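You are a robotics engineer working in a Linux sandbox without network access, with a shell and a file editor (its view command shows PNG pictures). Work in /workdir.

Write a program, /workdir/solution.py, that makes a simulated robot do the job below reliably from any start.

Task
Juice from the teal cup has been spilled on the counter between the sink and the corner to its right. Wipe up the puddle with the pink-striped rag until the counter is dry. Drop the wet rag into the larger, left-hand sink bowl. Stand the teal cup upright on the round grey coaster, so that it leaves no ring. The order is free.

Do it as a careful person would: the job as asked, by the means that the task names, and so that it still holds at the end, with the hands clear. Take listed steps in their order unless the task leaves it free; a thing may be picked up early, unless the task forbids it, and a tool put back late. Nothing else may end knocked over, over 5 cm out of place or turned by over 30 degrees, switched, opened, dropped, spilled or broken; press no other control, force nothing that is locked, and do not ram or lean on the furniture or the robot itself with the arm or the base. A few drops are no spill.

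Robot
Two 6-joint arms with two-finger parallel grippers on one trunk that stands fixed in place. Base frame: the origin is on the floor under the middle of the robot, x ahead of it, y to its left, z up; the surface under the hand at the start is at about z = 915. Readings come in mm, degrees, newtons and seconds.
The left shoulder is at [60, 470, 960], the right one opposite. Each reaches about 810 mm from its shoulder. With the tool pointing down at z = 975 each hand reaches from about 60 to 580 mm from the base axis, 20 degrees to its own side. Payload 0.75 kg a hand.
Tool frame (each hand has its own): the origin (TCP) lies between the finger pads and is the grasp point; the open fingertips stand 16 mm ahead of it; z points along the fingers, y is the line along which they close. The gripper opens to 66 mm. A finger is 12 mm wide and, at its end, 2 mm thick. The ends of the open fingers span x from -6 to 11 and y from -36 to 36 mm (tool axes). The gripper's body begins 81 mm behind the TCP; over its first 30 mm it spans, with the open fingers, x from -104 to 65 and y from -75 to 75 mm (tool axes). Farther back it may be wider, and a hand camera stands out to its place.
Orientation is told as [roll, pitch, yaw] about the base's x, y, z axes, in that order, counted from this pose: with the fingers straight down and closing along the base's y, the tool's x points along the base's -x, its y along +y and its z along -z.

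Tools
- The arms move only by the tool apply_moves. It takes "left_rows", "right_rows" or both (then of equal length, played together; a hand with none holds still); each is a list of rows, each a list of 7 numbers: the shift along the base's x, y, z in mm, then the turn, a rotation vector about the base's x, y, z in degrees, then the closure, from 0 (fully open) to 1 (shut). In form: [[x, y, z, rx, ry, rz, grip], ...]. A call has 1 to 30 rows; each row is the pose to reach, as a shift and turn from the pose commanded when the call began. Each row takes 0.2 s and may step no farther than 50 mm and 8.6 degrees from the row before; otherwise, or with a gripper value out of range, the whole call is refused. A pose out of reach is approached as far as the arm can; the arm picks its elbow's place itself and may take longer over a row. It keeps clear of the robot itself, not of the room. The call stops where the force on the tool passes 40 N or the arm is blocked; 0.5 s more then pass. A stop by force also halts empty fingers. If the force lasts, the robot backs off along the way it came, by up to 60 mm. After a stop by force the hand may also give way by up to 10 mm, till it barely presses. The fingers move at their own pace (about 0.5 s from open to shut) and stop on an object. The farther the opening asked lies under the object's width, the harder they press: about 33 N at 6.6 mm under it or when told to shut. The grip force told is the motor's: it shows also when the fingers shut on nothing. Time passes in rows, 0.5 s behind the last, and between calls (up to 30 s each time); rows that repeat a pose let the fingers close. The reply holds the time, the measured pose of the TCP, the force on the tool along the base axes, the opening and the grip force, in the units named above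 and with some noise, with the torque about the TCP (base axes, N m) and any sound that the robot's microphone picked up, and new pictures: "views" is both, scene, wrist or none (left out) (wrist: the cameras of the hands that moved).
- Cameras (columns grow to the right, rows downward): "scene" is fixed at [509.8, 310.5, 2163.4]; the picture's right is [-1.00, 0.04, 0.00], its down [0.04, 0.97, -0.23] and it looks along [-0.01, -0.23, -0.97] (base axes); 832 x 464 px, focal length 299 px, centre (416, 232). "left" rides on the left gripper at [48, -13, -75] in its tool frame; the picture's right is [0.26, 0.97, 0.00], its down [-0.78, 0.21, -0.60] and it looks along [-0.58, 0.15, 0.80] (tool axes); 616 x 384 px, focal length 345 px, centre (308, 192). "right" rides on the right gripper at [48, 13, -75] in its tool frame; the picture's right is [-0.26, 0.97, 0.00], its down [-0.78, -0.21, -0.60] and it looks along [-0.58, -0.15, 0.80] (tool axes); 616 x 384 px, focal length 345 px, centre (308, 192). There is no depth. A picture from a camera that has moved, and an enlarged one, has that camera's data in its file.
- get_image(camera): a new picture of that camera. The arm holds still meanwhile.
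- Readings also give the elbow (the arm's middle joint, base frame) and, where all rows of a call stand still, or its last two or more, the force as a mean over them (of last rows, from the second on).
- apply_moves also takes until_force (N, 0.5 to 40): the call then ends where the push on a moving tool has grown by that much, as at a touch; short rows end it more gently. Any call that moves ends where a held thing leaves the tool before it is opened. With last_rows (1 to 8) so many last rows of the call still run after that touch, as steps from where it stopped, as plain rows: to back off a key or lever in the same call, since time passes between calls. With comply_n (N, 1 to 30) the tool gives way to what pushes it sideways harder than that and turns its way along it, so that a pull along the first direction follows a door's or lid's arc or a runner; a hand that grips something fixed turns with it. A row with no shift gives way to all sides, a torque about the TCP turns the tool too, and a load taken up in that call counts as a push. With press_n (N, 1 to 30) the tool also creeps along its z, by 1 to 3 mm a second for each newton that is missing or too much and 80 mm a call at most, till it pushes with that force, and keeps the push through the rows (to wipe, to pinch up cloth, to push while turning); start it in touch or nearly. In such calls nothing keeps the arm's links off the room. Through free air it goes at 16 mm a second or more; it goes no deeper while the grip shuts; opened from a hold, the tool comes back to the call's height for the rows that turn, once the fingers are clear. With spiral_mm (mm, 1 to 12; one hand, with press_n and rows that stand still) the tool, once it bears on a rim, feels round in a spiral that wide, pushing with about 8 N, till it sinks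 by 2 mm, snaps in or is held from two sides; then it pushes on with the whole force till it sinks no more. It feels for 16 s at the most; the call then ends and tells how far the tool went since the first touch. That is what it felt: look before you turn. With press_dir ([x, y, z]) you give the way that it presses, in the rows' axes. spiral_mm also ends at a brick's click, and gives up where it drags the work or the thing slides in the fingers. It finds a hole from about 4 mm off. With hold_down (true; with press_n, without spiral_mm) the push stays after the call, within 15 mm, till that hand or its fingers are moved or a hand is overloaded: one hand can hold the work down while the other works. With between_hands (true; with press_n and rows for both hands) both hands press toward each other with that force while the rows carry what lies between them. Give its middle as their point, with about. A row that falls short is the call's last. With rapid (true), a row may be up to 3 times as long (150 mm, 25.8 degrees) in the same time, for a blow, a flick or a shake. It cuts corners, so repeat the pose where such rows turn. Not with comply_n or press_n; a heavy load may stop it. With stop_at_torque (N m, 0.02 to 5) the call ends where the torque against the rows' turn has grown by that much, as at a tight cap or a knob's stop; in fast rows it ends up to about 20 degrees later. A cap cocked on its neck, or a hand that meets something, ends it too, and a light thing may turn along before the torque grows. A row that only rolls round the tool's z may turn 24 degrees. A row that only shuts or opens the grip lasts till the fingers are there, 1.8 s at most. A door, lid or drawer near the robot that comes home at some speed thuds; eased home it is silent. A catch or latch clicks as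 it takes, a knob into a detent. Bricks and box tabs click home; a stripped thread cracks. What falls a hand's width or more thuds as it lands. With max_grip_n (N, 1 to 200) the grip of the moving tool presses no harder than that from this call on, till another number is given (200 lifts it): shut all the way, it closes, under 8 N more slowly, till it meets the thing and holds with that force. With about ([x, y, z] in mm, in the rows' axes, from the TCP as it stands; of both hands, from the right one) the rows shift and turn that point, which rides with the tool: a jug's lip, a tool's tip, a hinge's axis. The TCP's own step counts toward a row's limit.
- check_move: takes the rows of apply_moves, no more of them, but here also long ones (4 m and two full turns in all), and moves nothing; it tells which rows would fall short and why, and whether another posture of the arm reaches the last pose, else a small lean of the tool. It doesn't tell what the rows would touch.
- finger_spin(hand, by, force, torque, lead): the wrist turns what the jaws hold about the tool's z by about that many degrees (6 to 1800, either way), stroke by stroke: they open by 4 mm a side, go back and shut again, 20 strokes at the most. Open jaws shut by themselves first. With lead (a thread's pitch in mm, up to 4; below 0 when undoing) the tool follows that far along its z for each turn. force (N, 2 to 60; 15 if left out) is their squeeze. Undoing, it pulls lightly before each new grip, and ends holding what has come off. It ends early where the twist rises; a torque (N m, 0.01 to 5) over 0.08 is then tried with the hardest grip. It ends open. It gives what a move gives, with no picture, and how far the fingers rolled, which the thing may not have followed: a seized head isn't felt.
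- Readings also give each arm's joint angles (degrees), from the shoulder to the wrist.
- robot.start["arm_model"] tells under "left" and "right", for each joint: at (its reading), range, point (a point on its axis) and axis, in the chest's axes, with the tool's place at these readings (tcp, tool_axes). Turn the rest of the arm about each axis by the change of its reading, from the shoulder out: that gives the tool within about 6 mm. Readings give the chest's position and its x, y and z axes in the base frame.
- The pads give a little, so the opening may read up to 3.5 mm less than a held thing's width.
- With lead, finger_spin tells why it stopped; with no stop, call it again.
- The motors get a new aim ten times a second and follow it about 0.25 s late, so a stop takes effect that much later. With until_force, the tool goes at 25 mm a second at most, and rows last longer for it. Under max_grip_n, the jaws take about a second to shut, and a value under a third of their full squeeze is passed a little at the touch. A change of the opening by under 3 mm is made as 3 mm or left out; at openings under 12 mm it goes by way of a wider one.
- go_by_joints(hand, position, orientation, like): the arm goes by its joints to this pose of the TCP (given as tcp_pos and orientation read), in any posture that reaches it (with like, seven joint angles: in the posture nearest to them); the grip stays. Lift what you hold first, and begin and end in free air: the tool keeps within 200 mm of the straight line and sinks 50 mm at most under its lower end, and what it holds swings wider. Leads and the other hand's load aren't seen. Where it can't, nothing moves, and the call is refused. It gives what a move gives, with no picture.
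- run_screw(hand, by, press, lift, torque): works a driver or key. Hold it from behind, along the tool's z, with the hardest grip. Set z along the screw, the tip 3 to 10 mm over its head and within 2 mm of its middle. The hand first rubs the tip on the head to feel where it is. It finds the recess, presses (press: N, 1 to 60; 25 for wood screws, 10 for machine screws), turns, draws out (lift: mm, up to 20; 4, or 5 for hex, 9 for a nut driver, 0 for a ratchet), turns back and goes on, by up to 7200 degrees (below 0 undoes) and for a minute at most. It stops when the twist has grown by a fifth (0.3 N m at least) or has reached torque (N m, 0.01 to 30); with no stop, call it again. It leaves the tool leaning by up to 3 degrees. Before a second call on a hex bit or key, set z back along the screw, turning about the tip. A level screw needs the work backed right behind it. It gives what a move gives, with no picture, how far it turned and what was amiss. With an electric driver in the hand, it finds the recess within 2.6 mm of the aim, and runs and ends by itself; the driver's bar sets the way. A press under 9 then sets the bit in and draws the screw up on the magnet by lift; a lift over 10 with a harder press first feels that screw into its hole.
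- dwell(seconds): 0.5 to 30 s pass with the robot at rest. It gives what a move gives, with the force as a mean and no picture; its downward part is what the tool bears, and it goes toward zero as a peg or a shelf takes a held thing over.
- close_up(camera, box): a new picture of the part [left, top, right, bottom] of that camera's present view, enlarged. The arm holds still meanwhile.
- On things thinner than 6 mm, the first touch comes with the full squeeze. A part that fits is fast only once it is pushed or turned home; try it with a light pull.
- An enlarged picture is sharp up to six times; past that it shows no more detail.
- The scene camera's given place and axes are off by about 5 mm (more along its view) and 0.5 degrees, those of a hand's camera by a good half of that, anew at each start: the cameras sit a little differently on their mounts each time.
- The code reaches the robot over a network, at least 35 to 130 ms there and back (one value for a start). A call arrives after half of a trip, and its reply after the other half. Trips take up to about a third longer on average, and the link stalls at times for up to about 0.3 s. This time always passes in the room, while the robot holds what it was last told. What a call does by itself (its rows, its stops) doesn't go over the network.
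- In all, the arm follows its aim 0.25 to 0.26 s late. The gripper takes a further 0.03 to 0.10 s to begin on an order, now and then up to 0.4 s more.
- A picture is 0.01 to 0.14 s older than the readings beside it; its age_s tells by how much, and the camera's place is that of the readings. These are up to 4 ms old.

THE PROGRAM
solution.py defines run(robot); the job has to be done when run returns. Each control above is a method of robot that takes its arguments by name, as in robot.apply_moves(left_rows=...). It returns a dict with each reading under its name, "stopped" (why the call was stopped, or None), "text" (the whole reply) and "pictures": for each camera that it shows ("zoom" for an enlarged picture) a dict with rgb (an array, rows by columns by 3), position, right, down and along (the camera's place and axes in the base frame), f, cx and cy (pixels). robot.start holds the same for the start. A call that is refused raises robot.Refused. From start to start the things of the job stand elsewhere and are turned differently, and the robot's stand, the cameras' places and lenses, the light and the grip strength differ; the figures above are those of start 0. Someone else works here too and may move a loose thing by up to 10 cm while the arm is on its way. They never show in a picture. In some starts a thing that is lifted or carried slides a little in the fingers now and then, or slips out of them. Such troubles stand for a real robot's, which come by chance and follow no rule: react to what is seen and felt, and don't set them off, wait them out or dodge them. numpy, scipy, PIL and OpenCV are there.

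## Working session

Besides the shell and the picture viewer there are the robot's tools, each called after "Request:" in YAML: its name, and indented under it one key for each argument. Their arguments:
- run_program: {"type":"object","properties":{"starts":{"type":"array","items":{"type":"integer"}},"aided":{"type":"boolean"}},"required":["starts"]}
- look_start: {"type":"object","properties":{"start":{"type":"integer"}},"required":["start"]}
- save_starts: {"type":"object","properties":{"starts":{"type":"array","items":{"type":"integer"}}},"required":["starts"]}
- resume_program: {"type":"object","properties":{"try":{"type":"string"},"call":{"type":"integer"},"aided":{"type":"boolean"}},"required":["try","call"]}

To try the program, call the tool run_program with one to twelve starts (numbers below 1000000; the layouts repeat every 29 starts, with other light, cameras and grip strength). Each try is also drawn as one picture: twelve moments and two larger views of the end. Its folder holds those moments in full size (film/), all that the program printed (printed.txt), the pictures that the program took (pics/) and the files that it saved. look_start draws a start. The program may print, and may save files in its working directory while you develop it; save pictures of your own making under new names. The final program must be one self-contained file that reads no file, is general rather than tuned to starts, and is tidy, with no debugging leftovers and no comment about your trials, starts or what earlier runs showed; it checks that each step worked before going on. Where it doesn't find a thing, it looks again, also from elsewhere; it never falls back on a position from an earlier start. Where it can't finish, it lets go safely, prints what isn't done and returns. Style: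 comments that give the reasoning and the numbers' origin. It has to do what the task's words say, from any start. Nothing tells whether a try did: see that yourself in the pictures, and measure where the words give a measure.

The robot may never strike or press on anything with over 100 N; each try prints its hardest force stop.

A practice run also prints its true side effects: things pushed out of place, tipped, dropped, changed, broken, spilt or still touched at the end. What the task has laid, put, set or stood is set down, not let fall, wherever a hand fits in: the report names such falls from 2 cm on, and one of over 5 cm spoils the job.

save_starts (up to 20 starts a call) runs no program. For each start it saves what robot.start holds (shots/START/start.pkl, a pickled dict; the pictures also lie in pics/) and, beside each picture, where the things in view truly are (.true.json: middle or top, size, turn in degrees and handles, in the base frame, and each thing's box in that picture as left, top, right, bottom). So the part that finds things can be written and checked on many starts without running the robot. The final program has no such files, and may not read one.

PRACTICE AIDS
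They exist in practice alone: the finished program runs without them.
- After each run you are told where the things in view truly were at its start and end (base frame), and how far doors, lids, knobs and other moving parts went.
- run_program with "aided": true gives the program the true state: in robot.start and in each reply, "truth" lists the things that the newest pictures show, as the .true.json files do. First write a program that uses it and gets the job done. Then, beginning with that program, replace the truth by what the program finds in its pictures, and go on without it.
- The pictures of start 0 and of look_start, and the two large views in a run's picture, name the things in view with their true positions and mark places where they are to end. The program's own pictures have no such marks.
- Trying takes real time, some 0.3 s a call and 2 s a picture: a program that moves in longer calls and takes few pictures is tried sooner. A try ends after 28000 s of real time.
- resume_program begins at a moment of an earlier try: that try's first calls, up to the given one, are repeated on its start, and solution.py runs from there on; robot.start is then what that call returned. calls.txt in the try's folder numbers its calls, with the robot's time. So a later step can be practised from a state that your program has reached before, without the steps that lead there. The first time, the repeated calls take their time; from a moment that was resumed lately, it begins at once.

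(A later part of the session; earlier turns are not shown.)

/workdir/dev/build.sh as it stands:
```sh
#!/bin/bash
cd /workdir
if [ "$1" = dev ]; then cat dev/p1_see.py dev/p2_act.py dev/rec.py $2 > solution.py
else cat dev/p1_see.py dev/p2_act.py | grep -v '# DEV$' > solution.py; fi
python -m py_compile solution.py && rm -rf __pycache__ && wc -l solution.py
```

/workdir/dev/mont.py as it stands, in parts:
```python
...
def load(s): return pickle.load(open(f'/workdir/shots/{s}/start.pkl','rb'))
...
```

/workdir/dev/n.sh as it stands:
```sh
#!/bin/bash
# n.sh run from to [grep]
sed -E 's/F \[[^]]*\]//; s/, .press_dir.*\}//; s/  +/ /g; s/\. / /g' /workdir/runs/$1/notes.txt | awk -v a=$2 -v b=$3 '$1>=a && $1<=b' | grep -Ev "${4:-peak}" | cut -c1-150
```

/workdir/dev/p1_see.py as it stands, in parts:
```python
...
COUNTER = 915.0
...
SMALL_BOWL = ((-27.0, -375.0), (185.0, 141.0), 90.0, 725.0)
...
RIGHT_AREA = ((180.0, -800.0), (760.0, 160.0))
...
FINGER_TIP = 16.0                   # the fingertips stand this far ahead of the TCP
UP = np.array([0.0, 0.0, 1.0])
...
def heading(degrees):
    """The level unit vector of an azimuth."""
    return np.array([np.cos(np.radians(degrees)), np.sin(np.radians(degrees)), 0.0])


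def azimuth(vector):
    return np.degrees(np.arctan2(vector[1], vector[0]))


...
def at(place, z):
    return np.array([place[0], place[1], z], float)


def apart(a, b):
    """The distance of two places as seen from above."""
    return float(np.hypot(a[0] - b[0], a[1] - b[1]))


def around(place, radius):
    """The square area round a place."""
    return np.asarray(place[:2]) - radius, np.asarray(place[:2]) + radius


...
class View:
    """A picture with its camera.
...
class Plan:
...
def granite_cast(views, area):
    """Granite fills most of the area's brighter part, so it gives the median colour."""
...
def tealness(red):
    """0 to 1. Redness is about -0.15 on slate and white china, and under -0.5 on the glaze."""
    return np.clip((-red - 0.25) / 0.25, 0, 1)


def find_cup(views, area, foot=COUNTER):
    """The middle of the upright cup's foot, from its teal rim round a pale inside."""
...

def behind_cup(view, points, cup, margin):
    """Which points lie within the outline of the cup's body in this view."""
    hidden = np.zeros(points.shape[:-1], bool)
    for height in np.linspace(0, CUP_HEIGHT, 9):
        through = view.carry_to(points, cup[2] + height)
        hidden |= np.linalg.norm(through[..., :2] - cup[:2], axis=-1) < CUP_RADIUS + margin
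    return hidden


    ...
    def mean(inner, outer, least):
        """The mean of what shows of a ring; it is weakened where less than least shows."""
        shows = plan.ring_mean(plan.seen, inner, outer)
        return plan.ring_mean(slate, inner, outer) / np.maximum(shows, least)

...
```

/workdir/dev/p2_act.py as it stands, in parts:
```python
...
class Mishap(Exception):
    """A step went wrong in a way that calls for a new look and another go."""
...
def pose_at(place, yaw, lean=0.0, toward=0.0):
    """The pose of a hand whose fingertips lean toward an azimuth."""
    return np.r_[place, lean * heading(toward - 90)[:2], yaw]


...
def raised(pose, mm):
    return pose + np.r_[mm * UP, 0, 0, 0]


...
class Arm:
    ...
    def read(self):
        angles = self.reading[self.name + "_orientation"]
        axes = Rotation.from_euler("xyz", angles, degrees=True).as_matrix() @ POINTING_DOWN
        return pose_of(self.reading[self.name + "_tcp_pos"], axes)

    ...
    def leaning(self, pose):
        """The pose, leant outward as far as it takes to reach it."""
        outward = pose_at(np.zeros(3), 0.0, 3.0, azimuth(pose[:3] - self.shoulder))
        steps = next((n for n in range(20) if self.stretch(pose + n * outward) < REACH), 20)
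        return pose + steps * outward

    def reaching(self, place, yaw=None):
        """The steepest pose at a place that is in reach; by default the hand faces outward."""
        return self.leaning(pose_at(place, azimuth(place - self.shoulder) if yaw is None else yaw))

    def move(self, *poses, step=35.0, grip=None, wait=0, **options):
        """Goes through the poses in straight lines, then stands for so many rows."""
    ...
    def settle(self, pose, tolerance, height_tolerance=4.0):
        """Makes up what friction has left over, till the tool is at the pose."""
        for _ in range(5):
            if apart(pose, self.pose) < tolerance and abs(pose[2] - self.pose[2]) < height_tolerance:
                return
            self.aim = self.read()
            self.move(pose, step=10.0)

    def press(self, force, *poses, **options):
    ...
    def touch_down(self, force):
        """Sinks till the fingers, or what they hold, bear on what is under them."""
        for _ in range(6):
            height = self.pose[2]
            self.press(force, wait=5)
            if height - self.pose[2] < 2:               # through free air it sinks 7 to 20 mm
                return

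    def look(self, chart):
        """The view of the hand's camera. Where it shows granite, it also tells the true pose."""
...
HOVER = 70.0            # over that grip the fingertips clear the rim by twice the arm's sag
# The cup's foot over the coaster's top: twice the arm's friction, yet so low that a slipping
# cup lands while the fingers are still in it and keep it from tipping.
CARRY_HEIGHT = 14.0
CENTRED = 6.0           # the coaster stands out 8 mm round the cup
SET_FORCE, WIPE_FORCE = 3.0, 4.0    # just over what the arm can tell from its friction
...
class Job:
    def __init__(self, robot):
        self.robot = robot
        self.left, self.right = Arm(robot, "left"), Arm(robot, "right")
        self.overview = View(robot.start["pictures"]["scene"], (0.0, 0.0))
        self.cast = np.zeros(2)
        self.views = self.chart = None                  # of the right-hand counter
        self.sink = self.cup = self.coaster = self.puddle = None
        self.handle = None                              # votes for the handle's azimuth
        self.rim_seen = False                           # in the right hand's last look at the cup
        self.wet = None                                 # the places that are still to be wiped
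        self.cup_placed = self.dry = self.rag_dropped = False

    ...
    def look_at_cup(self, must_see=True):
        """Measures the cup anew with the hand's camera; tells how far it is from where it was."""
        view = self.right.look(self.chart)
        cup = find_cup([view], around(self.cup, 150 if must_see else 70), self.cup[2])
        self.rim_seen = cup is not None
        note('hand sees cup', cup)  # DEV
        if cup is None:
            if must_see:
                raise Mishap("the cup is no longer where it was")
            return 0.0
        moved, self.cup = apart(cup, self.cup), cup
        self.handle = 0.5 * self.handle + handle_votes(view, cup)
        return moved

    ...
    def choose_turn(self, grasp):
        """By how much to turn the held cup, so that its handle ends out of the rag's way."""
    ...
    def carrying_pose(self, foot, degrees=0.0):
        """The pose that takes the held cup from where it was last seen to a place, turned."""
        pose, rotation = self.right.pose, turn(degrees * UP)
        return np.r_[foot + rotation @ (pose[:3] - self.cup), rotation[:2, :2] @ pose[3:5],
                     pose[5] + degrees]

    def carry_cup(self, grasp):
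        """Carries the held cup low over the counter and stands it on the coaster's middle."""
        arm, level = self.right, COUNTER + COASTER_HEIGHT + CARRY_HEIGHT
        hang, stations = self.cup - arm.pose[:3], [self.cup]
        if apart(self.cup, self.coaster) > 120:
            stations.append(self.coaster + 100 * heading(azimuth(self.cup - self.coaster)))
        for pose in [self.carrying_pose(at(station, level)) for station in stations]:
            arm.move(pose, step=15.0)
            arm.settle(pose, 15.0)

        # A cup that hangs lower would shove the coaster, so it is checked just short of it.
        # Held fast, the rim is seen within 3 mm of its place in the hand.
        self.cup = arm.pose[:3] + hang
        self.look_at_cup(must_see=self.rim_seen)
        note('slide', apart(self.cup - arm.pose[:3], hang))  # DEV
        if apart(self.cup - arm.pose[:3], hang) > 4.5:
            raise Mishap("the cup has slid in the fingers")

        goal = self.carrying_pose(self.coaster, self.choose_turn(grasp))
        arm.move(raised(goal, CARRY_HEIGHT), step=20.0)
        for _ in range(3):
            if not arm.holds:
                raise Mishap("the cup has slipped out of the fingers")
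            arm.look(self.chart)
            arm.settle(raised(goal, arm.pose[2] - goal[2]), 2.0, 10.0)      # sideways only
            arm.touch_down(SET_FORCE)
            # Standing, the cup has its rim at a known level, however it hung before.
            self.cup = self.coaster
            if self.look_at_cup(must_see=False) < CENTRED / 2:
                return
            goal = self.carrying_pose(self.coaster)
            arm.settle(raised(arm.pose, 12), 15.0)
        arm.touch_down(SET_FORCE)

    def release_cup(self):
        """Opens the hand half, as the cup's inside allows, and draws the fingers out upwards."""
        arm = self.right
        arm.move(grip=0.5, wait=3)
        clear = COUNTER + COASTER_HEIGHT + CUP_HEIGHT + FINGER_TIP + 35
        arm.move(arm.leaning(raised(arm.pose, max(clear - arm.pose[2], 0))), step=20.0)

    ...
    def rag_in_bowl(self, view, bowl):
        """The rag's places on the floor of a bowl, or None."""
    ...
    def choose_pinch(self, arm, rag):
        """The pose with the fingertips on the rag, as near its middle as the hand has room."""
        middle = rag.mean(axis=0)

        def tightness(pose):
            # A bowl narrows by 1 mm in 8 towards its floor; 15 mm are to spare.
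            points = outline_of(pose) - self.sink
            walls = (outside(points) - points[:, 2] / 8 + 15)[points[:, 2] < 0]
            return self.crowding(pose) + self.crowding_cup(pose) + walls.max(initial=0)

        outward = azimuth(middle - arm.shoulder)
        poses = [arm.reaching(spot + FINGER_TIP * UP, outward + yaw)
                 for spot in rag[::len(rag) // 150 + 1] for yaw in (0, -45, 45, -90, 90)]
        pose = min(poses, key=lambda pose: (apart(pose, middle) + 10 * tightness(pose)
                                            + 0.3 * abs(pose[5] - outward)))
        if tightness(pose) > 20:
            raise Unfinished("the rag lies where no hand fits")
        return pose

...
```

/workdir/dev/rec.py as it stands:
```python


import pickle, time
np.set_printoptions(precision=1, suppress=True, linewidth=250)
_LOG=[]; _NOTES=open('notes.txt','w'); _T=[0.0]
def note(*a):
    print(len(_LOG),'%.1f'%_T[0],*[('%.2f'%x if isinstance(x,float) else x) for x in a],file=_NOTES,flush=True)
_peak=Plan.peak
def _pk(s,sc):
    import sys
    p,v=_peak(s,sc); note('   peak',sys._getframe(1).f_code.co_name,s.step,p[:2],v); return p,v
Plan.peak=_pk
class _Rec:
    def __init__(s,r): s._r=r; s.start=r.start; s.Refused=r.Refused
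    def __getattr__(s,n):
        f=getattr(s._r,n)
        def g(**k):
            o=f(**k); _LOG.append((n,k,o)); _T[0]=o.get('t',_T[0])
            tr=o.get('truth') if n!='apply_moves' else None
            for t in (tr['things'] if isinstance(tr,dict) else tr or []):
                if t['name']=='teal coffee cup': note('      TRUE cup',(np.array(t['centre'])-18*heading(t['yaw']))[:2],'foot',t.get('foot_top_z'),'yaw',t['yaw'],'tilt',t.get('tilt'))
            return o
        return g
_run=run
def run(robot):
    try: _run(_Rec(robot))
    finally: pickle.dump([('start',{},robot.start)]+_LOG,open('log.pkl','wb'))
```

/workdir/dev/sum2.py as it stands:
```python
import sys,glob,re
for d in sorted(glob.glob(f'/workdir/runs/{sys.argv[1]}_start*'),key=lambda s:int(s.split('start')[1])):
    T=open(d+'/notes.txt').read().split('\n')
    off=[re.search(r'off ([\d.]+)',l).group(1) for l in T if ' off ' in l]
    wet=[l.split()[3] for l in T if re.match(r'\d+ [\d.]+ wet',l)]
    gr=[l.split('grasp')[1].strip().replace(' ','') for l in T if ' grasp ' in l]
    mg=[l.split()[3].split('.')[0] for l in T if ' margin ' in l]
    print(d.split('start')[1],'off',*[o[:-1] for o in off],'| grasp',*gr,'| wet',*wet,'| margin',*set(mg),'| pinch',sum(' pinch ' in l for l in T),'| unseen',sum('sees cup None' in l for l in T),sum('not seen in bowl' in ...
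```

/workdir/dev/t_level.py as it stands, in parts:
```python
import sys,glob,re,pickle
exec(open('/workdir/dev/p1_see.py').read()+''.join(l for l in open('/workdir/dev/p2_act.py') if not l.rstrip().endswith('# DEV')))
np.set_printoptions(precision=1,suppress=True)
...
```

```bash
cd /workdir/dev && sed -i 's/same(ref,v,15)/same(ref,v,5)/' t_slide2.py && python t_slide2.py | grep -oE '[0-9]+:[0-9.]+' | cut -d: -f2 | sort -n | tr '\n' ' '; echo; cd ..; dev/n.sh 013_start110 15 45; dev/n.sh 013_start91 100 400 'peak|goal' | tail -12; cat runs/013_start91/printed.txt
```

```text
0.00 0.03 0.06 0.09 0.09 0.10 0.12 0.12 0.13 0.13 0.13 0.13 0.14 0.14 0.14 0.15 0.15 0.15 0.15 0.35 0.39 0.53 0.60 0.61 0.61 0.62 0.65 0.66 0.66 0.67 0.69 0.69 0.70 0.72 0.72 0.73 0.73 0.73 0.74 0.74 0.74 0.75 0.75 0.75 0.75 0.75 0.75 0.76 0.76 0.76 0.77 0.77 0.77 0.78 0.78 0.78 0.79 0.79 0.80 0.80 0.80 0.80 0.81 0.81 0.81 0.81 0.81 0.81 0.82 0.82 0.82 0.82 0.83 0.83 0.83 0.83 0.83 0.83 0.84 0.84 0.84 0.84 0.84 0.84 0.84 0.84 0.85 0.85 0.85 0.85 0.86 0.86 0.86 0.86 0.86 0.87 0.87 0.88 0.88 0.88 0.88 0.89 0.89 0.89 0.90 0.90 0.90 0.90 0.90 0.90 0.90 0.90 0.91 0.91 0.91 0.91 0.91 0.92 0.92 0.92 0.92 0.92 0.92 0.92 0.92 0.93 0.93 0.93 0.93 0.94 0.94 0.94 0.94 0.94 0.94 0.95 0.95 0.95 0.96 0.96 0.96 0.97 0.97 0.97 0.98 
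15 15.8 right 1 goal [ 471.8 -337 1056 8.2 -22.6 20 ] at [ 470.7 -337.3 1050.5 8 -22.7 20.1] open 46.00 
16 17.2 right 4 goal [ 480.5 -340.2 1052 0 -24 0 ] at [ 478 -340.3 1063.7 -0.1 -25.9 0.2] open 46.00 
17 17.2 right look 56 error [-5.1 2.7 -1.4 0.6 1.8 0.9]
17 17.2 hand sees cup [ 481 -374 915.]
18 18.9 right 4 goal [ 483.5 -338.8 1031 0 -24 0 ] at [ 483.1 -337.3 1036 -0.3 -24.5 -0.3] open 46.00 
19 18.9 right look 26 error [-5.1 0.4 0.6 1.1 2.2 1 ]
19 18.9 hand sees cup [ 478 -377 915.]
19 18.9 grasp (0, 24)
20 20.5 right 4 goal [ 480.5 -341.8 982 0 -24 0 ] at [ 480.3 -340.8 984.5 0.2 -23.9 0.3] open 46.00 
21 20.5 right look 26 error [-5.9 0.9 0.6 1.1 2.2 1 ]
21 20.5 hand sees cup None
22 22.3 right 4 goal [ 479.7 -340.8 983.2 0.1 -24 0.1] at [ 480.1 -340.1 983.8 0.2 -24.1 -0.2] open 6.80 
23 22.3 right look 15 error [-5.8 -0.1 0.6 1.1 2.2 1 ]
23 22.3 hand sees cup None
24 23.4 right 2 goal [ 480.2 -341.1 1003.8 0.3 -24.1 -0.2] at [ 478.1 -341.9 992.1 -0.4 -22.6 -0.3] open 6.80 
25 24.4 right 2 goal [ 480.2 -341.1 1003.8 0.3 -24.1 -0.2] at [ 479.9 -341 994.8 -0.1 -22.8 -0.2] open 6.80 
26 25.1 right 1 goal [ 480.2 -341.1 1003.8 0.3 -24.1 -0.2] at [ 480.5 -340.6 1001.6 0.3 -23.8 -0.2] open 6.80 
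26 25.1 INJECT cup
27 26.7 right 5 goal [ 439.1 -395 1002.7 0.3 -24 -0.2] at [ 442.8 -392.9 1010.7 0.7 -24.8 -0.6] open 6.80 
28 27.9 right 2 goal [ 441 -393.9 1006.7 0.5 -24.4 -0.4] at [ 442.8 -395 1013.5 0.7 -25.2 -0.2] open 19.60 
29 29.4 right 5 goal [ 397.8 -449.5 1003.8 0.3 -24.1 -0.2] at [ 400.2 -446.9 1013.3 0.8 -25.5 -0 ] open 5.60 
30 30.4 right 2 goal [ 397.8 -449.5 1003.8 0.3 -24.1 -0.2] at [ 399.2 -447.6 1013.2 0.9 -25.7 -0.1] open 5.60 
31 31.1 right 1 goal [ 397.8 -449.5 1003.8 0.3 -24.1 -0.2] at [ 398.9 -448.6 1013 0.7 -25.7 -0.4] open 5.60 
32 31.9 right 1 goal [ 397.8 -449.5 1003.8 0.3 -24.1 -0.2] at [ 398.9 -448.6 1012.9 0.5 -25.7 -0.4] open 5.60 
33 32.6 right 1 goal [ 397.8 -449.5 1003.8 0.3 -24.1 -0.2] at [ 398.9 -448.7 1012.7 0.4 -25.7 -0.2] open 5.60 
34 33.6 right 1 goal [ 397.8 -449.5 1003.8 0.3 -24.1 -0.2] at [ 399 -448.6 1009.9 0.4 -25.3 0.3] open 5.20 stopped in row 1 (right hand): the force on
35 35.2 right 5 goal [ 399 -448.6 1009.9 0.4 -25.3 0.3] at [ 400.1 -448.3 1009.6 0.4 -25.7 -0 ] open 5.20 {'press_n': 3.0 
36 37.4 right 3 goal [ 400.1 -448.3 1009.6 0.4 -25.7 -0 ] at [ 400.1 -448.3 1009.6 0.4 -25.8 -0 ] open 33.20 
37 38.5 right 3 goal [ 400.1 -448.3 1057 0.4 -25.8 -0 ] at [ 399.9 -448.5 1043.7 0.3 -24.7 -0 ] open 33.20 
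38 42.3 right 16 goal [ 60 -229.9 1150 0 0 60 ] at [ 62.6 -231.2 1154.4 1 -0.8 59.9] open 66.00 
40 42.3 found upright cup [ 396 -482 915.] 1
41 42.3 found coaster [ 335 -564.5 921 ] 1
41 42.3 cup [ 395.5 -482.5 915 ] coaster [ 335 -564.5 921 ] off 101.90 handle 150.00
42 45.9 right 11 goal [ 345.5 -482.5 1090 0 0 0 ] at [ 340.1 -480.4 1091.6 0.1 0.1 0.6] open 66.00 
43 45.9 right look 227 error [-6.7 9.7 -1.2 1.3 1.4 1.4]
43 45.9 hand sees cup [ 395.5 -480.5 915 ]
44 47.4 right 3 goal [ 398 -445.2 1052 0 0 0 ] at [ 395.9 -447.3 1052.8 0.1 0.4 -0.4] open 46.00 
45 47.4 right look 89 error [-6.2 7.2 -0.5 1.3 1.6 1 ]
45 47.4 hand sees cup [ 395 -480 915.]
114 128.5 margin 103.12
115 128.5 wet 0 
120 138.2 left look None error [5 6 0 0 0 0.]
124 146.7 INJECT small
133 159.6 rag [440.8 189.5 731 ] 417
135 159.6 found upright cup [ 352.5 -296 915 ] 1
136 159.6 cup [ 352.5 -297 921 ] coaster [ 350 -294 921.] off 3.91 handle -70.00
Once more: the right arm was stopped: stopped in row 1 (right hand): the force on the tool passed its limit at 40 N (the readings are from after the stop); the commanded pose is now the measured one.
Once more: t.
Given up: the rag lies where no hand fits.
Not done: the rag is not in the large bowl.
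```

```bash
cd /workdir && python - <<'EOF'
import re
p='dev/p1_see.py'; s=open(p).read()
s=s.replace('''def behind_cup(view, points, cup, margin):''','''def has_slid(before, now):
    """Whether the held cup's sharp teal edges lie elsewhere in two views of the hand's camera."""
    def edges(view):
        teal = cv2.GaussianBlur(tealness(view.logs[..., 1] - view.cast[0]), (0, 0), 3.0)
        return np.dstack(np.gradient(teal)).astype(np.float32)

    # 5 pixels allow for a millimetre of give in the pads. As the reflections on the glaze change,
    # a cup that is held fast agrees by 0.5 to 1, one that has slid by 5 mm or more by under 0.2.
    return cv2.matchTemplate(edges(now), edges(before)[5:-5, 5:-5], cv2.TM_CCORR_NORMED).max() < 0.3


def behind_cup(view, points, cup, margin):''')
open(p,'w').write(s)

p='dev/p2_act.py'; s=open(p).read()
def rep(a,b):
    global s
    assert s.count(a)==1,(s.count(a),a)
    s=s.replace(a,b)
rep('''        for _ in range(5):
            if apart(pose, self.pose) < tolerance and abs(pose[2] - self.pose[2]) < height_tolerance:
                return
            self.aim = self.read()
            self.move(pose, step=10.0)
''','''        owed = np.zeros(3)                              # commanded, but not followed
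        for _ in range(5):
            there = apart(pose, self.pose) < tolerance
            there &= abs(pose[2] - self.pose[2]) < height_tolerance
            # Friction takes up 15 mm at most; beyond that, something is in the way.
            if there or np.linalg.norm(owed) > 15:
                return
            self.aim = self.read()
            self.move(pose, step=10.0)
            owed += (pose - self.pose)[:3]
''')
rep('''# The cup's foot over the coaster's top: twice the arm's friction, yet so low that a slipping
# cup lands while the fingers are still in it and keep it from tipping.
CARRY_HEIGHT = 14.0
''','''# The cup's foot over what is under it: twice the arm's friction, yet so low that a slipping
# cup lands while the fingers are still in it and keep it from tipping.
CARRY_HEIGHT = 20.0
''')
rep('''        self.rim_seen = False                           # in the right hand's last look at the cup
''','''        self.sight = None                               # the right hand's last view of the cup
''')
rep('''        view = self.right.look(self.chart)
        cup = find_cup([view], around(self.cup, 150 if must_see else 70), self.cup[2])
        self.rim_seen = cup is not None
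''','''        self.sight = view = self.right.look(self.chart)
        cup = find_cup([view], around(self.cup, 150 if must_see else 70), self.cup[2])
''')
a=s.index('    def carry_cup(self, grasp):'); b=s.index('    def release_cup(self):')
s=s[:a]+'''    def carry_cup(self, grasp):
        """Carries the held cup low over the counter and stands it on the coaster's middle."""
        arm, gripped = self.right, self.sight
        hang, stations = self.cup - arm.pose[:3], [self.cup]
        if apart(self.cup, self.coaster) > 120:
            # A cup that hangs lower would shove the coaster, so it is checked 18 mm short of it.
            stations.append(self.coaster + 100 * heading(azimuth(self.cup - self.coaster)))
        for pose in [self.carrying_pose(at(place, COUNTER + CARRY_HEIGHT)) for place in stations]:
            arm.move(pose, step=15.0)
            arm.settle(raised(pose, max(arm.pose[2] - pose[2], 0)), 15.0)   # never downwards
        self.cup = arm.pose[:3] + hang
        self.look_at_cup(must_see=False)
        self.check_cup(gripped, self.sight)

        goal = self.carrying_pose(self.coaster, self.choose_turn(grasp))
        arm.move(raised(goal, CARRY_HEIGHT), step=20.0)
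        for _ in range(3):
            self.check_cup(gripped, arm.look(self.chart))
            arm.settle(raised(goal, arm.pose[2] - goal[2]), 2.0, 10.0)      # sideways only
            arm.touch_down(SET_FORCE)
            # Standing, the cup has its rim at a known level, however it hung before.
            self.cup = self.coaster
            if self.look_at_cup(must_see=False) < CENTRED / 2:
                return
            goal = self.carrying_pose(self.coaster)
            arm.settle(raised(arm.pose, 12), 15.0)
        arm.touch_down(SET_FORCE)

    def check_cup(self, gripped, view):
        if not self.right.holds or has_slid(gripped, view):
            raise Mishap("the cup has slipped in the fingers")

'''+s[b:]
rep('''        poses = [arm.reaching(spot + FINGER_TIP * UP, outward + yaw)
                 for spot in rag[::len(rag) // 150 + 1] for yaw in (0, -45, 45, -90, 90)]
        pose = min(poses, key=lambda pose: (apart(pose, middle) + 10 * tightness(pose)
                                            + 0.3 * abs(pose[5] - outward)))
''','''        # Leaning back, the hand gets at a rag that lies against a bowl's wall.
        poses = [arm.leaning(pose_at(spot + FINGER_TIP * UP, yaw, lean, yaw))
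                 for spot in rag[::len(rag) // 100 + 1] for lean in (0, -20)
                 for yaw in outward + np.arange(-90, 91, 45)]
        pose = min(poses, key=lambda pose: (apart(pose, middle) + 10 * tightness(pose)
                                            + 0.3 * abs(pose[5] - outward)
                                            + np.linalg.norm(pose[3:5])))
''')
open(p,'w').write(s)
EOF
dev/build.sh dev dev/inject.py
cat > dev/t_pinch.py <<'EOF'
from t_level import *
import time
L=pickle.load(open('/workdir/runs/013_start91/log.pkl','rb'))
class R: start=L[0][2]
j=Job(R); j.sink=np.array([600,568,915.]); j.cup=np.array([352,-297,921.])
for i in range(125,134):
    P=L[i][2].get('pictures',{})
    if 'zoom' in P:
        v=View(P['zoom'],(0,0)); 
        if i<131: 
            cast=granite_cast([v],RIGHT_AREA)
        print(i,L[i][1])
for i in range(125,134):
    P=L[i][2].get('pictures',{})
    for n,p in P.items():
        v=View(p,(0,0)); v.cast=cast if n=='zoom' else granite_cast([v],around([450,100],300))
        rag=j.rag_in_bowl(v,SMALL_BOWL)
        if rag is not None:
            t=time.time()
            try: print(i,n,rag.mean(0),rag.min(0),rag.max(0),j.choose_pinch(j.left,rag),time.time()-t)
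            except Unfinished as e: print(i,n,e)
EOF
cd dev && python t_pinch.py
```

```text
1218 solution.py
131 {'camera': 'scene', 'box': [302, 291, 482, 464]}
132 {'camera': 'scene', 'box': [340, 181, 507, 341]}
133 {'camera': 'scene', 'box': [392, 50, 560, 257]}Traceback (most recent call last):
  File "/workdir/dev/t_pinch.py", line 16, in <module>
    v=View(p,(0,0)); v.cast=cast if n=='zoom' else granite_cast([v],around([450,100],300))
                            ^^^^
NameError: name 'cast' is not defined
```

```bash
cd /workdir/dev && wc -l p1_see.py p2_act.py rec.py inject.py && sed -i 's/if i<131:/if i==131:/' t_pinch.py && python t_pinch.py
```

```text
  440 p1_see.py
  728 p2_act.py
   27 rec.py
   23 inject.py
 1218 total
131 {'camera': 'scene', 'box': [302, 291, 482, 464]}
132 {'camera': 'scene', 'box': [340, 181, 507, 341]}
133 {'camera': 'scene', 'box': [392, 50, 560, 257]}
133 zoom [440.8 189.5 731. ] [416. 164. 731.] [466. 216. 731.] [464.  188.  747.   -3.   19.8   8.6] 0.1363992691040039
```

Request:
run_program:
  starts: [91,110,116,118,127,134]

```text
start 91: the program ran to its end; ended at 168 s after 120 calls; force stops 0; side effects: none; picture: runs/014_start91/film.png
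truly, at the start (base frame, mm): pink rag middle [439.0, -91.0, 922.0], its own corners [[476.0, 24.0, 920.0], [563.0, -70.0, 918.0], [441.0, -226.0, 919.0], [307.0, -81.0, 919.0]], 86% lying open; sink middle [593.0, 584.0, 775.0], turned -90.0 degrees; teal coffee cup middle [546.0, -557.0, 958.0], turned -59.0 degrees; slate coaster middle [374.0, -352.0, 918.0], turned 113.0 degrees; blue sponge middle [550.0, 363.0, 889.0]; clean sign magnet middle [303.0, -105.0, 725.0], turned -90.0 degrees; swivel spout middle [796.0, 462.0, 1137.0], turned to 0.0 degrees (shut -49.0, open 21.0); red beaker middle [686.0, -101.0, 968.0], turned -92.0 degrees; dessert spoon middle [648.0, 16.0, 1008.0], turned 92.0 degrees; red box lid middle [705.0, -210.0, 991.0], turned -90.0 degrees; fork middle [623.0, 827.0, 1024.0], turned 90.0 degrees; long red box lid middle [710.0, -234.0, 1005.0], turned -90.0 degrees; dessert spoon middle [663.0, 16.0, 1008.0], turned 93.0 degrees; frosted food box middle [710.0, -278.0, 1005.0], turned -90.0 degrees; small steel bowl middle [722.0, -108.0, 1039.0], turned -67.0 degrees
truly, at the end (base frame, mm): pink rag middle [531.0, 567.0, 695.0], its own corners [[422.0, 515.0, 684.0], [571.0, 594.0, 682.0], [563.0, 550.0, 687.0], [560.0, 556.0, 682.0]], 44% lying open; sink middle [593.0, 584.0, 775.0], turned -90.0 degrees; teal coffee cup middle [380.0, -367.0, 964.0], turned -73.0 degrees; slate coaster middle [374.0, -352.0, 918.0], turned 113.0 degrees
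truly, parts that move: swivel spout turns from -49 (shut) to 21 (open) degrees: 0 at the start, 0 to 0 on the way, 0 at the end; blender beater turns from 0 (shut) to 360 (open) degrees: 0 at the start, 0 to 0 on the way, 0 at the end; disposer plate turns from 0 (shut) to 360 (open) degrees: 0 at the start, 0 to 0 on the way, 0 at the end
Once more: the cup has slipped in the fingers.
Once more: t.

start 110: the program ran to its end; ended at 273 s after 230 calls; force stops 0; side effects: none; picture: runs/014_start110/film.png
truly, at the start (base frame, mm): pink rag middle [389.0, -41.0, 922.0], its own corners [[426.0, 74.0, 920.0], [513.0, -19.0, 918.0], [392.0, -176.0, 919.0], [257.0, -30.0, 919.0]], 86% lying open; sink middle [543.0, 634.0, 775.0], turned -90.0 degrees; teal coffee cup middle [473.0, -373.0, 958.0], turned 173.0 degrees; slate coaster middle [345.0, -570.0, 918.0], turned -36.0 degrees; dessert spoon middle [598.0, 66.0, 1008.0], turned 92.0 degrees; dessert spoon middle [612.0, 66.0, 1008.0], turned 93.0 degrees; dessert spoon middle [627.0, 66.0, 1008.0], turned 93.0 degrees; dessert spoon middle [641.0, 66.0, 1008.0], turned 94.0 degrees; frosted food box middle [660.0, -228.0, 1005.0], turned -90.0 degrees; long red box lid middle [660.0, -184.0, 1005.0], turned -90.0 degrees; red box lid middle [655.0, -160.0, 991.0], turned -90.0 degrees; red beaker middle [636.0, -51.0, 968.0], turned -92.0 degrees; small steel bowl middle [672.0, -58.0, 1039.0], turned -67.0 degrees; blender lid middle [710.0, -405.0, 1159.0], turned -98.0 degrees; blender jug middle [706.0, -432.0, 1030.0], turned -98.0 degrees; blender beater middle [710.0, -405.0, 951.0], turned to 0.0 degrees (shut 0.0, open 360.0)
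truly, at the end (base frame, mm): pink rag middle [473.0, 601.0, 697.0], its own corners [[465.0, 597.0, 681.0], [432.0, 525.0, 682.0], [449.0, 661.0, 682.0], [432.0, 616.0, 682.0]], 34% lying open; sink middle [543.0, 634.0, 775.0], turned -90.0 degrees; teal coffee cup middle [332.0, -569.0, 964.0], turned 169.0 degrees; slate coaster middle [346.0, -571.0, 918.0], turned -36.0 degrees; dishwasher power button middle [253.0, -380.0, 853.0], slid to -0.0 (shut 0.0, open 3.0)
truly, parts that move: blender beater turns from 0 (shut) to 360 (open) degrees: 0 at the start, 0 to 0 on the way, 0 at the end; swivel spout turns from -49 (shut) to 21 (open) degrees: 0 at the start, 0 to 0 on the way, 0 at the end; counter soap pump slides from 0 (shut) to 13 (open) mm: -0 at the start, -0 to -0 on the way, -0 at the end; hand soap pump slides from 0 (shut) to 12 (open) mm: -0 at the start, -0 to -0 on the way, -0 at the end; tap lever turns from 0 (shut) to 48 (open) degrees: 0 at the start, 0 to 0 on the way, 0 at the end; disposer plate turns from 0 (shut) to 360 (open) degrees: 0 at the start, 0 to 0 on the way, 0 at the end; sink cabinet right door turns from 0 (shut) to 100 (open) degrees: 0 at the start, 0 to 0 on the way, 0 at the end; dishwasher power button slides from 0 (shut) to 3 (open) mm: -0 at the start, -0 to -0 on the way, -0 at the end
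Once more: the cup has slipped in the fingers.
Once more: the cup is no longer where it was.
Once more: t.

start 116: the program ran to its end; ended at 281 s after 238 calls; force stops 0; side effects: sponge blue was pushed out of place; picture: runs/014_start116/film.png
truly, at the start (base frame, mm): pink rag middle [489.0, -141.0, 922.0], its own corners [[526.0, -26.0, 920.0], [613.0, -120.0, 918.0], [491.0, -276.0, 919.0], [357.0, -131.0, 919.0]], 86% lying open; sink middle [643.0, 534.0, 775.0], turned -90.0 degrees; teal coffee cup middle [592.0, -565.0, 958.0], turned 179.0 degrees; slate coaster middle [384.0, -520.0, 918.0], turned -56.0 degrees; blue sponge middle [600.0, 313.0, 889.0]; fork middle [688.0, 748.0, 1026.0], turned -90.0 degrees; fork middle [703.0, 748.0, 1025.0], turned -90.0 degrees; fork middle [673.0, 777.0, 1024.0], turned 90.0 degrees; long red box lid middle [760.0, -284.0, 1005.0], turned -90.0 degrees; frosted food box middle [760.0, -328.0, 1005.0], turned -90.0 degrees; red box lid middle [755.0, -260.0, 991.0], turned -90.0 degrees; tea towel middle [310.0, -354.0, 667.0], its own corners [[297.0, -166.0, 495.0], [303.0, -523.0, 489.0], [327.0, -539.0, 543.0], [323.0, -181.0, 536.0]], 6% lying open; red beaker middle [736.0, -151.0, 968.0], turned -92.0 degrees
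truly, at the end (base frame, mm): pink rag middle [601.0, 527.0, 697.0], its own corners [[562.0, 597.0, 688.0], [539.0, 563.0, 697.0], [570.0, 561.0, 682.0], [562.0, 537.0, 681.0]], 26% lying open; sink middle [643.0, 534.0, 775.0], turned -90.0 degrees; teal coffee cup middle [377.0, -510.0, 964.0], turned 138.0 degrees; slate coaster middle [385.0, -521.0, 918.0], turned -55.0 degrees
truly, parts that move: blender beater turns from 0 (shut) to 360 (open) degrees: 0 at the start, 0 to 0 on the way, 0 at the end; swivel spout turns from -49 (shut) to 21 (open) degrees: 0 at the start, 0 to 0 on the way, 0 at the end; counter soap pump slides from 0 (shut) to 13 (open) mm: -0 at the start, -0 to -0 on the way, -0 at the end; tap lever turns from 0 (shut) to 48 (open) degrees: 0 at the start, 0 to 0 on the way, 0 at the end; hand soap pump slides from 0 (shut) to 12 (open) mm: -0 at the start, -0 to -0 on the way, -0 at the end; disposer plate turns from 0 (shut) to 360 (open) degrees: 0 at the start, 0 to 0 on the way, 0 at the end; sink cabinet right door turns from 0 (shut) to 100 (open) degrees: 0 at the start, 0 to 0 on the way, 0 at the end; filter tap lever turns from 0 (shut) to 50 (open) degrees: -0 at the start, -0 to -0 on the way, -0 at the end
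Once more: the cup has slipped in the fingers.
Once more: t.

start 118: the program ran to its end; ended at 197 s after 149 calls; force stops 0; side effects: none; picture: runs/014_start118/film.png
truly, at the start (base frame, mm): pink rag middle [389.0, -41.0, 922.0], its own corners [[426.0, 74.0, 920.0], [513.0, -19.0, 918.0], [392.0, -176.0, 919.0], [257.0, -30.0, 919.0]], 86% lying open; sink middle [543.0, 634.0, 775.0], turned -90.0 degrees; teal coffee cup middle [522.0, -573.0, 958.0], turned 0.0 degrees; slate coaster middle [461.0, -388.0, 918.0], turned 57.0 degrees; dessert spoon middle [598.0, 66.0, 1008.0], turned 92.0 degrees; dessert spoon middle [612.0, 66.0, 1008.0], turned 93.0 degrees; dessert spoon middle [627.0, 66.0, 1008.0], turned 93.0 degrees; dessert spoon middle [641.0, 66.0, 1008.0], turned 94.0 degrees; red beaker middle [636.0, -51.0, 968.0], turned -92.0 degrees; long red box lid middle [660.0, -184.0, 1005.0], turned -90.0 degrees; frosted food box middle [660.0, -228.0, 1005.0], turned -90.0 degrees; red box lid middle [655.0, -160.0, 991.0], turned -90.0 degrees; small steel bowl middle [672.0, -58.0, 1039.0], turned -67.0 degrees
truly, at the end (base frame, mm): pink rag middle [509.0, 624.0, 692.0], its own corners [[517.0, 567.0, 682.0], [523.0, 611.0, 700.0], [440.0, 676.0, 683.0], [435.0, 570.0, 682.0]], 49% lying open; sink middle [543.0, 634.0, 775.0], turned -90.0 degrees; teal coffee cup middle [478.0, -381.0, 964.0], turned 10.0 degrees; slate coaster middle [461.0, -388.0, 918.0], turned 57.0 degrees; dishwasher power button middle [253.0, -380.0, 853.0], slid to -0.0 (shut 0.0, open 3.0)
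truly, parts that move: blender beater turns from 0 (shut) to 360 (open) degrees: 0 at the start, 0 to 0 on the way, 0 at the end; swivel spout turns from -49 (shut) to 21 (open) degrees: 0 at the start, 0 to 0 on the way, 0 at the end; counter soap pump slides from 0 (shut) to 13 (open) mm: -0 at the start, -0 to -0 on the way, -0 at the end; filter tap lever turns from 0 (shut) to 50 (open) degrees: -0 at the start, -0 to -0 on the way, -0 at the end; hand soap pump slides from 0 (shut) to 12 (open) mm: -0 at the start, -0 to -0 on the way, -0 at the end; tap lever turns from 0 (shut) to 48 (open) degrees: 0 at the start, 0 to 0 on the way, 0 at the end; disposer plate turns from 0 (shut) to 360 (open) degrees: 0 at the start, 0 to 0 on the way, 0 at the end; sink cabinet right door turns from 0 (shut) to 100 (open) degrees: 0 at the start, 0 to 0 on the way, 0 at the end
Once more: the cup has slipped in the fingers.
Once more: the cup has slipped in the fingers.
Once more: t.

start 127: the program ran to its end; ended at 458 s after 391 calls; force stops 0; side effects: cup teal tipped; picture: runs/014_start127/film.png
truly, at the start (base frame, mm): pink rag middle [389.0, -41.0, 922.0], its own corners [[426.0, 74.0, 920.0], [513.0, -20.0, 918.0], [391.0, -176.0, 919.0], [257.0, -31.0, 919.0]], 86% lying open; sink middle [543.0, 634.0, 775.0], turned -90.0 degrees; teal coffee cup middle [434.0, -513.0, 958.0], turned -30.0 degrees; slate coaster middle [365.0, -374.0, 918.0], turned 70.0 degrees; dessert spoon middle [598.0, 66.0, 1008.0], turned 92.0 degrees; dessert spoon middle [613.0, 66.0, 1008.0], turned 93.0 degrees; dessert spoon middle [627.0, 66.0, 1008.0], turned 93.0 degrees; dessert spoon middle [641.0, 66.0, 1008.0], turned 94.0 degrees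; red beaker middle [636.0, -51.0, 968.0], turned -92.0 degrees; long red box lid middle [660.0, -184.0, 1005.0], turned -90.0 degrees; frosted food box middle [660.0, -228.0, 1005.0], turned -90.0 degrees; red box lid middle [655.0, -160.0, 991.0], turned -90.0 degrees; small steel bowl middle [672.0, -58.0, 1039.0], turned -67.0 degrees
truly, at the end (base frame, mm): pink rag middle [500.0, 626.0, 698.0], its own corners [[471.0, 662.0, 683.0], [484.0, 612.0, 681.0], [451.0, 604.0, 682.0], [445.0, 557.0, 684.0]], 31% lying open; sink middle [543.0, 634.0, 775.0], turned -90.0 degrees; teal coffee cup middle [521.0, -375.0, 944.0], turned -45.0 degrees; slate coaster middle [360.0, -378.0, 918.0], turned 70.0 degrees; dishwasher power button middle [252.0, -380.0, 853.0], slid to -0.0 (shut 0.0, open 3.0); dishwasher start button middle [252.0, -420.0, 853.0], slid to -0.0 (shut 0.0, open 3.0)
truly, parts that move: blender beater turns from 0 (shut) to 360 (open) degrees: 0 at the start, 0 to 0 on the way, 0 at the end; contact grill plate turns from 0 (shut) to 100 (open) degrees: -0 at the start, -0 to -0 on the way, -0 at the end; swivel spout turns from -49 (shut) to 21 (open) degrees: 0 at the start, 0 to 0 on the way, 0 at the end; disposer plate turns from 0 (shut) to 360 (open) degrees: 0 at the start, 0 to 0 on the way, 0 at the end; dishwasher power button slides from 0 (shut) to 3 (open) mm: -0 at the start, -0 to -0 on the way, -0 at the end; dishwasher start button slides from 0 (shut) to 3 (open) mm: -0 at the start, -0 to -0 on the way, -0 at the end
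Once more: the cup has slipped in the fingers.
Once more: t.
Given up: the upright cup was not found.
Not done: the cup is not on the middle of the coaster.

start 134: the program ran to its end; ended at 141 s after 93 calls; force stops 0; side effects: none; picture: runs/014_start134/film.png
truly, at the start (base frame, mm): pink rag middle [439.0, -41.0, 922.0], its own corners [[476.0, 74.0, 920.0], [563.0, -19.0, 918.0], [442.0, -176.0, 919.0], [307.0, -30.0, 919.0]], 86% lying open; sink middle [593.0, 634.0, 775.0], turned -90.0 degrees; teal coffee cup middle [477.0, -513.0, 958.0], turned -37.0 degrees; slate coaster middle [423.0, -388.0, 918.0], turned -96.0 degrees; dessert spoon middle [648.0, 66.0, 1008.0], turned 92.0 degrees; clean sign magnet middle [303.0, -55.0, 725.0], turned -90.0 degrees; dessert spoon middle [662.0, 66.0, 1008.0], turned 93.0 degrees; dessert spoon middle [677.0, 66.0, 1008.0], turned 93.0 degrees; dessert spoon middle [691.0, 66.0, 1008.0], turned 94.0 degrees; red box lid middle [705.0, -160.0, 991.0], turned -90.0 degrees; long red box lid middle [710.0, -184.0, 1005.0], turned -90.0 degrees; red beaker middle [686.0, -51.0, 968.0], turned -92.0 degrees; frosted food box middle [710.0, -228.0, 1005.0], turned -90.0 degrees; small steel bowl middle [722.0, -58.0, 1039.0], turned -67.0 degrees; tea towel middle [260.0, -254.0, 667.0], its own corners [[247.0, -66.0, 495.0], [253.0, -423.0, 489.0], [277.0, -439.0, 543.0], [273.0, -81.0, 536.0]], 6% lying open
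truly, at the end (base frame, mm): pink rag middle [538.0, 606.0, 692.0], its own corners [[505.0, 614.0, 682.0], [486.0, 534.0, 682.0], [535.0, 668.0, 682.0], [489.0, 620.0, 683.0]], 39% lying open; sink middle [593.0, 634.0, 775.0], turned -90.0 degrees; teal coffee cup middle [438.0, -397.0, 964.0], turned -36.0 degrees; slate coaster middle [423.0, -388.0, 918.0], turned -95.0 degrees; dishwasher power button middle [303.0, -380.0, 853.0], slid to -0.0 (shut 0.0, open 3.0)
truly, parts that move: blender beater turns from 0 (shut) to 360 (open) degrees: 0 at the start, 0 to 0 on the way, 0 at the end; swivel spout turns from -49 (shut) to 21 (open) degrees: 0 at the start, 0 to 0 on the way, 0 at the end; counter soap pump slides from 0 (shut) to 13 (open) mm: -0 at the start, -0 to -0 on the way, -0 at the end; filter tap lever turns from 0 (shut) to 50 (open) degrees: -0 at the start, -0 to -0 on the way, -0 at the end; hand soap pump slides from 0 (shut) to 12 (open) mm: -0 at the start, -0 to -0 on the way, -0 at the end; tap lever turns from 0 (shut) to 48 (open) degrees: 0 at the start, 0 to 0 on the way, 0 at the end; disposer plate turns from 0 (shut) to 360 (open) degrees: 0 at the start, 0 to 0 on the way, 0 at the end; sink cabinet right door turns from 0 (shut) to 100 (open) degrees: 0 at the start, 0 to 0 on the way, 0 at the end
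Once more: the cup has slipped in the fingers.
Once more: t.
```

```bash
cd /workdir; python dev/sum2.py 014; dev/n.sh 014_start127 0 500 'peak|goal|look' | tail -48
```

```text
91 off 250.5 98.6 1.5 1.5 | grasp (0,0) (0,0) | wet 0 | margin 104 | pinch 2 | unseen 2 0 | stops []
110 off 239.8 109.1 139.3 6.1 13.9 2.8 2.8 | grasp (20,24) (0,0) (0,0) (0,0) | wet 0 | margin 90 | pinch 2 | unseen 4 0 | stops []
116 off 230.2 108.2 7.7 20.7 7.4 4.6 4.6 | grasp (0,12) (0,0) (0,0) (0,0) (0,0) | wet 0 | margin 115 | pinch 2 | unseen 2 0 | stops []
118 off 190.6 100.2 96.6 4.4 4.4 | grasp (40,0) (0,0) (0,0) | wet 0 | margin 87 | pinch 2 | unseen 1 0 | stops []
127 off 142.8 104.9 57.7 17.1 29.5 64.7 9.1 15.0 | grasp (0,0) (0,0) (0,0) (0,0) (0,0) (0,0) (0,0) (0,0) | wet 92 0 | margin 94 91 | pinch 2 | unseen 19 0 | stops []
134 off 123.8 4.0 4.0 | grasp (0,0) | wet 0 | margin 88 | pinch 2 | unseen 0 0 | stops []
174 172.0 hand sees cup [ 364.5 -365.5 921 ]
181 177.8 hand sees cup [ 367 -363 921.]
189 188.3 found upright cup [ 408.5 -314.5 915 ] 1
190 188.3 found coaster [ 364 -361 921.] 1
190 188.3 cup [ 408.5 -314 915 ] coaster [ 364 -361 921.] off 64.72 handle -20.00
192 192.0 hand sees cup [ 408.5 -316 915 ]
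194 193.6 hand sees cup [ 407.5 -314 915 ]
197 196.0 hand sees cup [ 407 -314 915.]
197 196.0 grasp (0, 0)
199 197.8 hand sees cup [ 407 -314.5 915 ]
201 199.8 hand sees cup None
206 203.8 hand sees cup None
216 216.3 hand sees cup None
221 223.1 found upright cup [ 353.5 -367 915 ] 1
222 223.1 cup [ 354 -364.5 921 ] coaster [ 362.5 -361 921 ] off 9.19 handle -25.00
224 226.2 hand sees cup [ 353 -364 921.]
226 227.8 hand sees cup [ 352.5 -363 921 ]
229 230.2 hand sees cup [ 352.5 -362.5 921 ]
229 230.2 grasp (0, 0)
231 231.9 hand sees cup [ 350.5 -360 921 ]
233 233.8 hand sees cup None
236 235.7 hand sees cup None
240 238.6 hand sees cup [ 362 -367 921.]
247 244.2 hand sees cup [ 367.5 -366 921 ]
259 257.9 hand sees cup None
264 264.7 found upright cup [ 356.5 -347 915 ] 1
272 277.1 found coaster [ 360.5 -361 921 ] 1
272 277.1 cup [ 356.5 -346.5 915 ] coaster [ 360.5 -361 921 ] off 15.04 handle -40.00
274 279.3 hand sees cup [ 356 -344.5 915 ]
276 281.0 hand sees cup [ 355 -345 915.]
279 283.1 hand sees cup [ 356 -344.5 915 ]
279 283.1 grasp (0, 0)
281 284.8 hand sees cup [ 357.5 -344.5 915 ]
283 286.7 hand sees cup None
287 289.8 hand sees cup None
292 293.6 hand sees cup [ 366.5 -379.5 921 ]
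298 298.6 hand sees cup [ 366 -371.5 921 ]
304 303.6 hand sees cup [ 367 -368 921.]
313 312.2 rag [380.1 -30.7 921 ] 7100
314 316.2 pinch [384 -38 937 0 -0 53.9]
332 357.7 margin 94.14
333 357.7 wet 92 [ 520.1 -239.3 915 ]
342 376.5 margin 91.57
343 376.5 wet 0 
352 396.2 INJECT small
361 408.4 rag [435.1 339.6 731 ] 2804
362 412.4 pinch [442 306 747 -0 -0 -19.2]
378 440.9 rag [487.2 640.7 691 ] 2773
```

```bash
cd /workdir && dev/n.sh 014_start116 190 500 'peak' | cut -c1-130 | tail -38
```

```text
199 216.9 right 5 goal [ 545.8 -287 1100 -10 -16 90 ] at [ 543 -276.1 1066.1 -10.7 -11.8 90.9] open 4.10 
200 219.3 right 9 goal [ 430 -72 1115 15.4 -14.3 47.1] at [ 424.6 -69.7 1109.3 14 -14 48 ] open 4.00 
200 219.3 margin 115.65
201 219.3 wet 0 
202 221.7 right 9 goal [ 455 -102 1105 35 0 90.] at [ 455.5 -96.5 1097.1 35.1 0.8 88.5] open 4.00 
203 222.4 right 1 goal [ 455 -102 1105 35 0 90.] at [ 454.9 -100.3 1099.2 35 1 90 ] open 4.00 
204 225.8 left 14 goal [ 455 23.6 1083.6 -75 -0 -90 ] at [ 450.3 26.7 1078 -74.4 0.6 -89.9] open 66.00 
205 228.3 left 10 goal [ 455 -106.8 1048.7 -75 -0 -90 ] at [ 455.5 -107.4 1045.6 -74.9 0.3 -89.9] open 66.00 
206 228.3 left look None error [10.4 -5 0 0 0 0 ]
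207 230.7 left 3 goal [ 455.3 -107.1 1047.2 -75 0.2 -89.9] at [ 453.9 -110.3 1045.1 -75 0.6 -90.3] open 8.30 
208 232.3 right 3 goal [ 455 -101.2 1102.1 35 0.5 90 ] at [ 456.2 -102.5 1099.3 34.7 0.6 90.1] open 65.90 
209 233.6 right 4 goal [ 455 -153.6 1178.7 35 0 90 ] at [ 454.6 -154.4 1187.7 35.5 -0.1 90.9] open 65.90 
210 236.8 left 13 goal [ 500 48 1125 -24.9 -26 -43.8] at [ 505.3 42.7 1102.4 -23.7 -24.3 -44.9] open 8.20 
210 236.8 INJECT small
211 238.5 left 6 goal [ 515.5 243.3 1107.6 -13.9 -14.3 -26.3] at [ 519.4 238.4 1110.5 -13.7 -14.4 -26.8] open 8.20 
212 240.2 left 4 goal [ 517.5 240.8 1109.1 -13.8 -14.3 -26.6] at [ 518.4 241.1 1109.9 -13.3 -14.1 -26.1] open 66.00 
213 241.0 left 1 goal [ 518.4 241.1 1121.9 -13.3 -14.1 -26.1] at [ 515.5 242.7 1124.1 -13.4 -14.4 -26.3] open 66.00 
214 242.5 left 3 goal [ 517 241.9 1123 -13.3 -14.3 -26.2] at [ 516.5 243.4 1126.2 -13.4 -14.6 -25.9] open 0.00 
215 247.1 left 20 goal [ 60 230.1 1150 0 0 -60 ] at [ 59.6 234.7 1163.6 -0.6 -1.2 -59.7] open 66.00 
216 250.0 right 12 goal [ 60 -229.9 1150 0 0 60 ] at [ 54.4 -227.2 1163.2 -0.1 -1.7 61 ] open 65.90 
219 250.0 rag [529.5 215.3 731 ] 1959
220 254.3 left 15 goal [ 508 211.9 1050 0 0 -28.5] at [ 504.7 212.4 1052.9 -0.4 -0.6 -28.6] open 66.00 
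220 254.3 pinch [530 200 747 6.6 12.4 -28.5]
221 257.2 left 12 goal [530 200 774 6.6 12.4 -28.5] at [527.7 197.2 782.3 6.1 11.6 -28.8] open 66.00 
222 258.2 left 2 goal [530 200 759 6.6 12.4 -28.5] at [525.9 198.4 761.2 6.6 12.4 -28.8] open 66.00 
223 259.7 left 5 goal [528 199.2 760.1 6.6 12.4 -28.6] at [526.8 198.1 755.1 6.4 12.1 -28.8] open 66.00 {'press_n': 4.0 
224 261.2 left 5 goal [526.8 198.1 755.1 6.4 12.1 -28.8] at [527.4 197.8 754.2 6.4 12 -28.8] open 66.00 {'press_n': 4.0 
225 264.2 left 6 goal [527.4 197.8 754.2 6.4 12 -28.8] at [530.1 198.9 751.6 6.3 12.1 -28.8] open 13.30 {'press_n': 4.0 
226 267.7 left 15 goal [ 508 211.9 1115 -6 -10.4 -28.5] at [ 513.6 210 1085.9 -4.7 -7.9 -28.3] open 12.60 
227 270.3 left 10 goal [ 530 528 1115 0 0 0.] at [ 528.3 527.2 1121.5 -0.3 -0.8 -0.6] open 12.40 
228 272.2 left 7 goal [600 518 895 0 0 0.] at [597.5 518.2 902.9 -0.3 -0.4 -0.2] open 12.40 
229 274.3 left 6 goal [598.8 518.1 899 -0.2 -0.2 -0.1] at [596.8 519.1 898 0 -0.4 0.7] open 65.60 
230 276.3 left 7 goal [ 530 528 1115 0 0 0.] at [ 538.4 530.7 1097.1 -0.2 2 0.1] open 65.60 
231 276.3 left look None error [10.4 -5 0 0 0 0 ]
232 280.5 left 18 goal [ 60 230.1 1150 0 0 -60 ] at [ 60 237.2 1163.6 -0.7 -1.2 -59.4] open 65.60 
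235 280.5 rag [604.6 533.7 691 ] 2137
237 280.5 found upright cup [ 393 -525 915.] 1
238 280.5 cup [ 392 -525 921.] coaster [ 388.5 -522 921 ] off 4.61 handle 135.00
```

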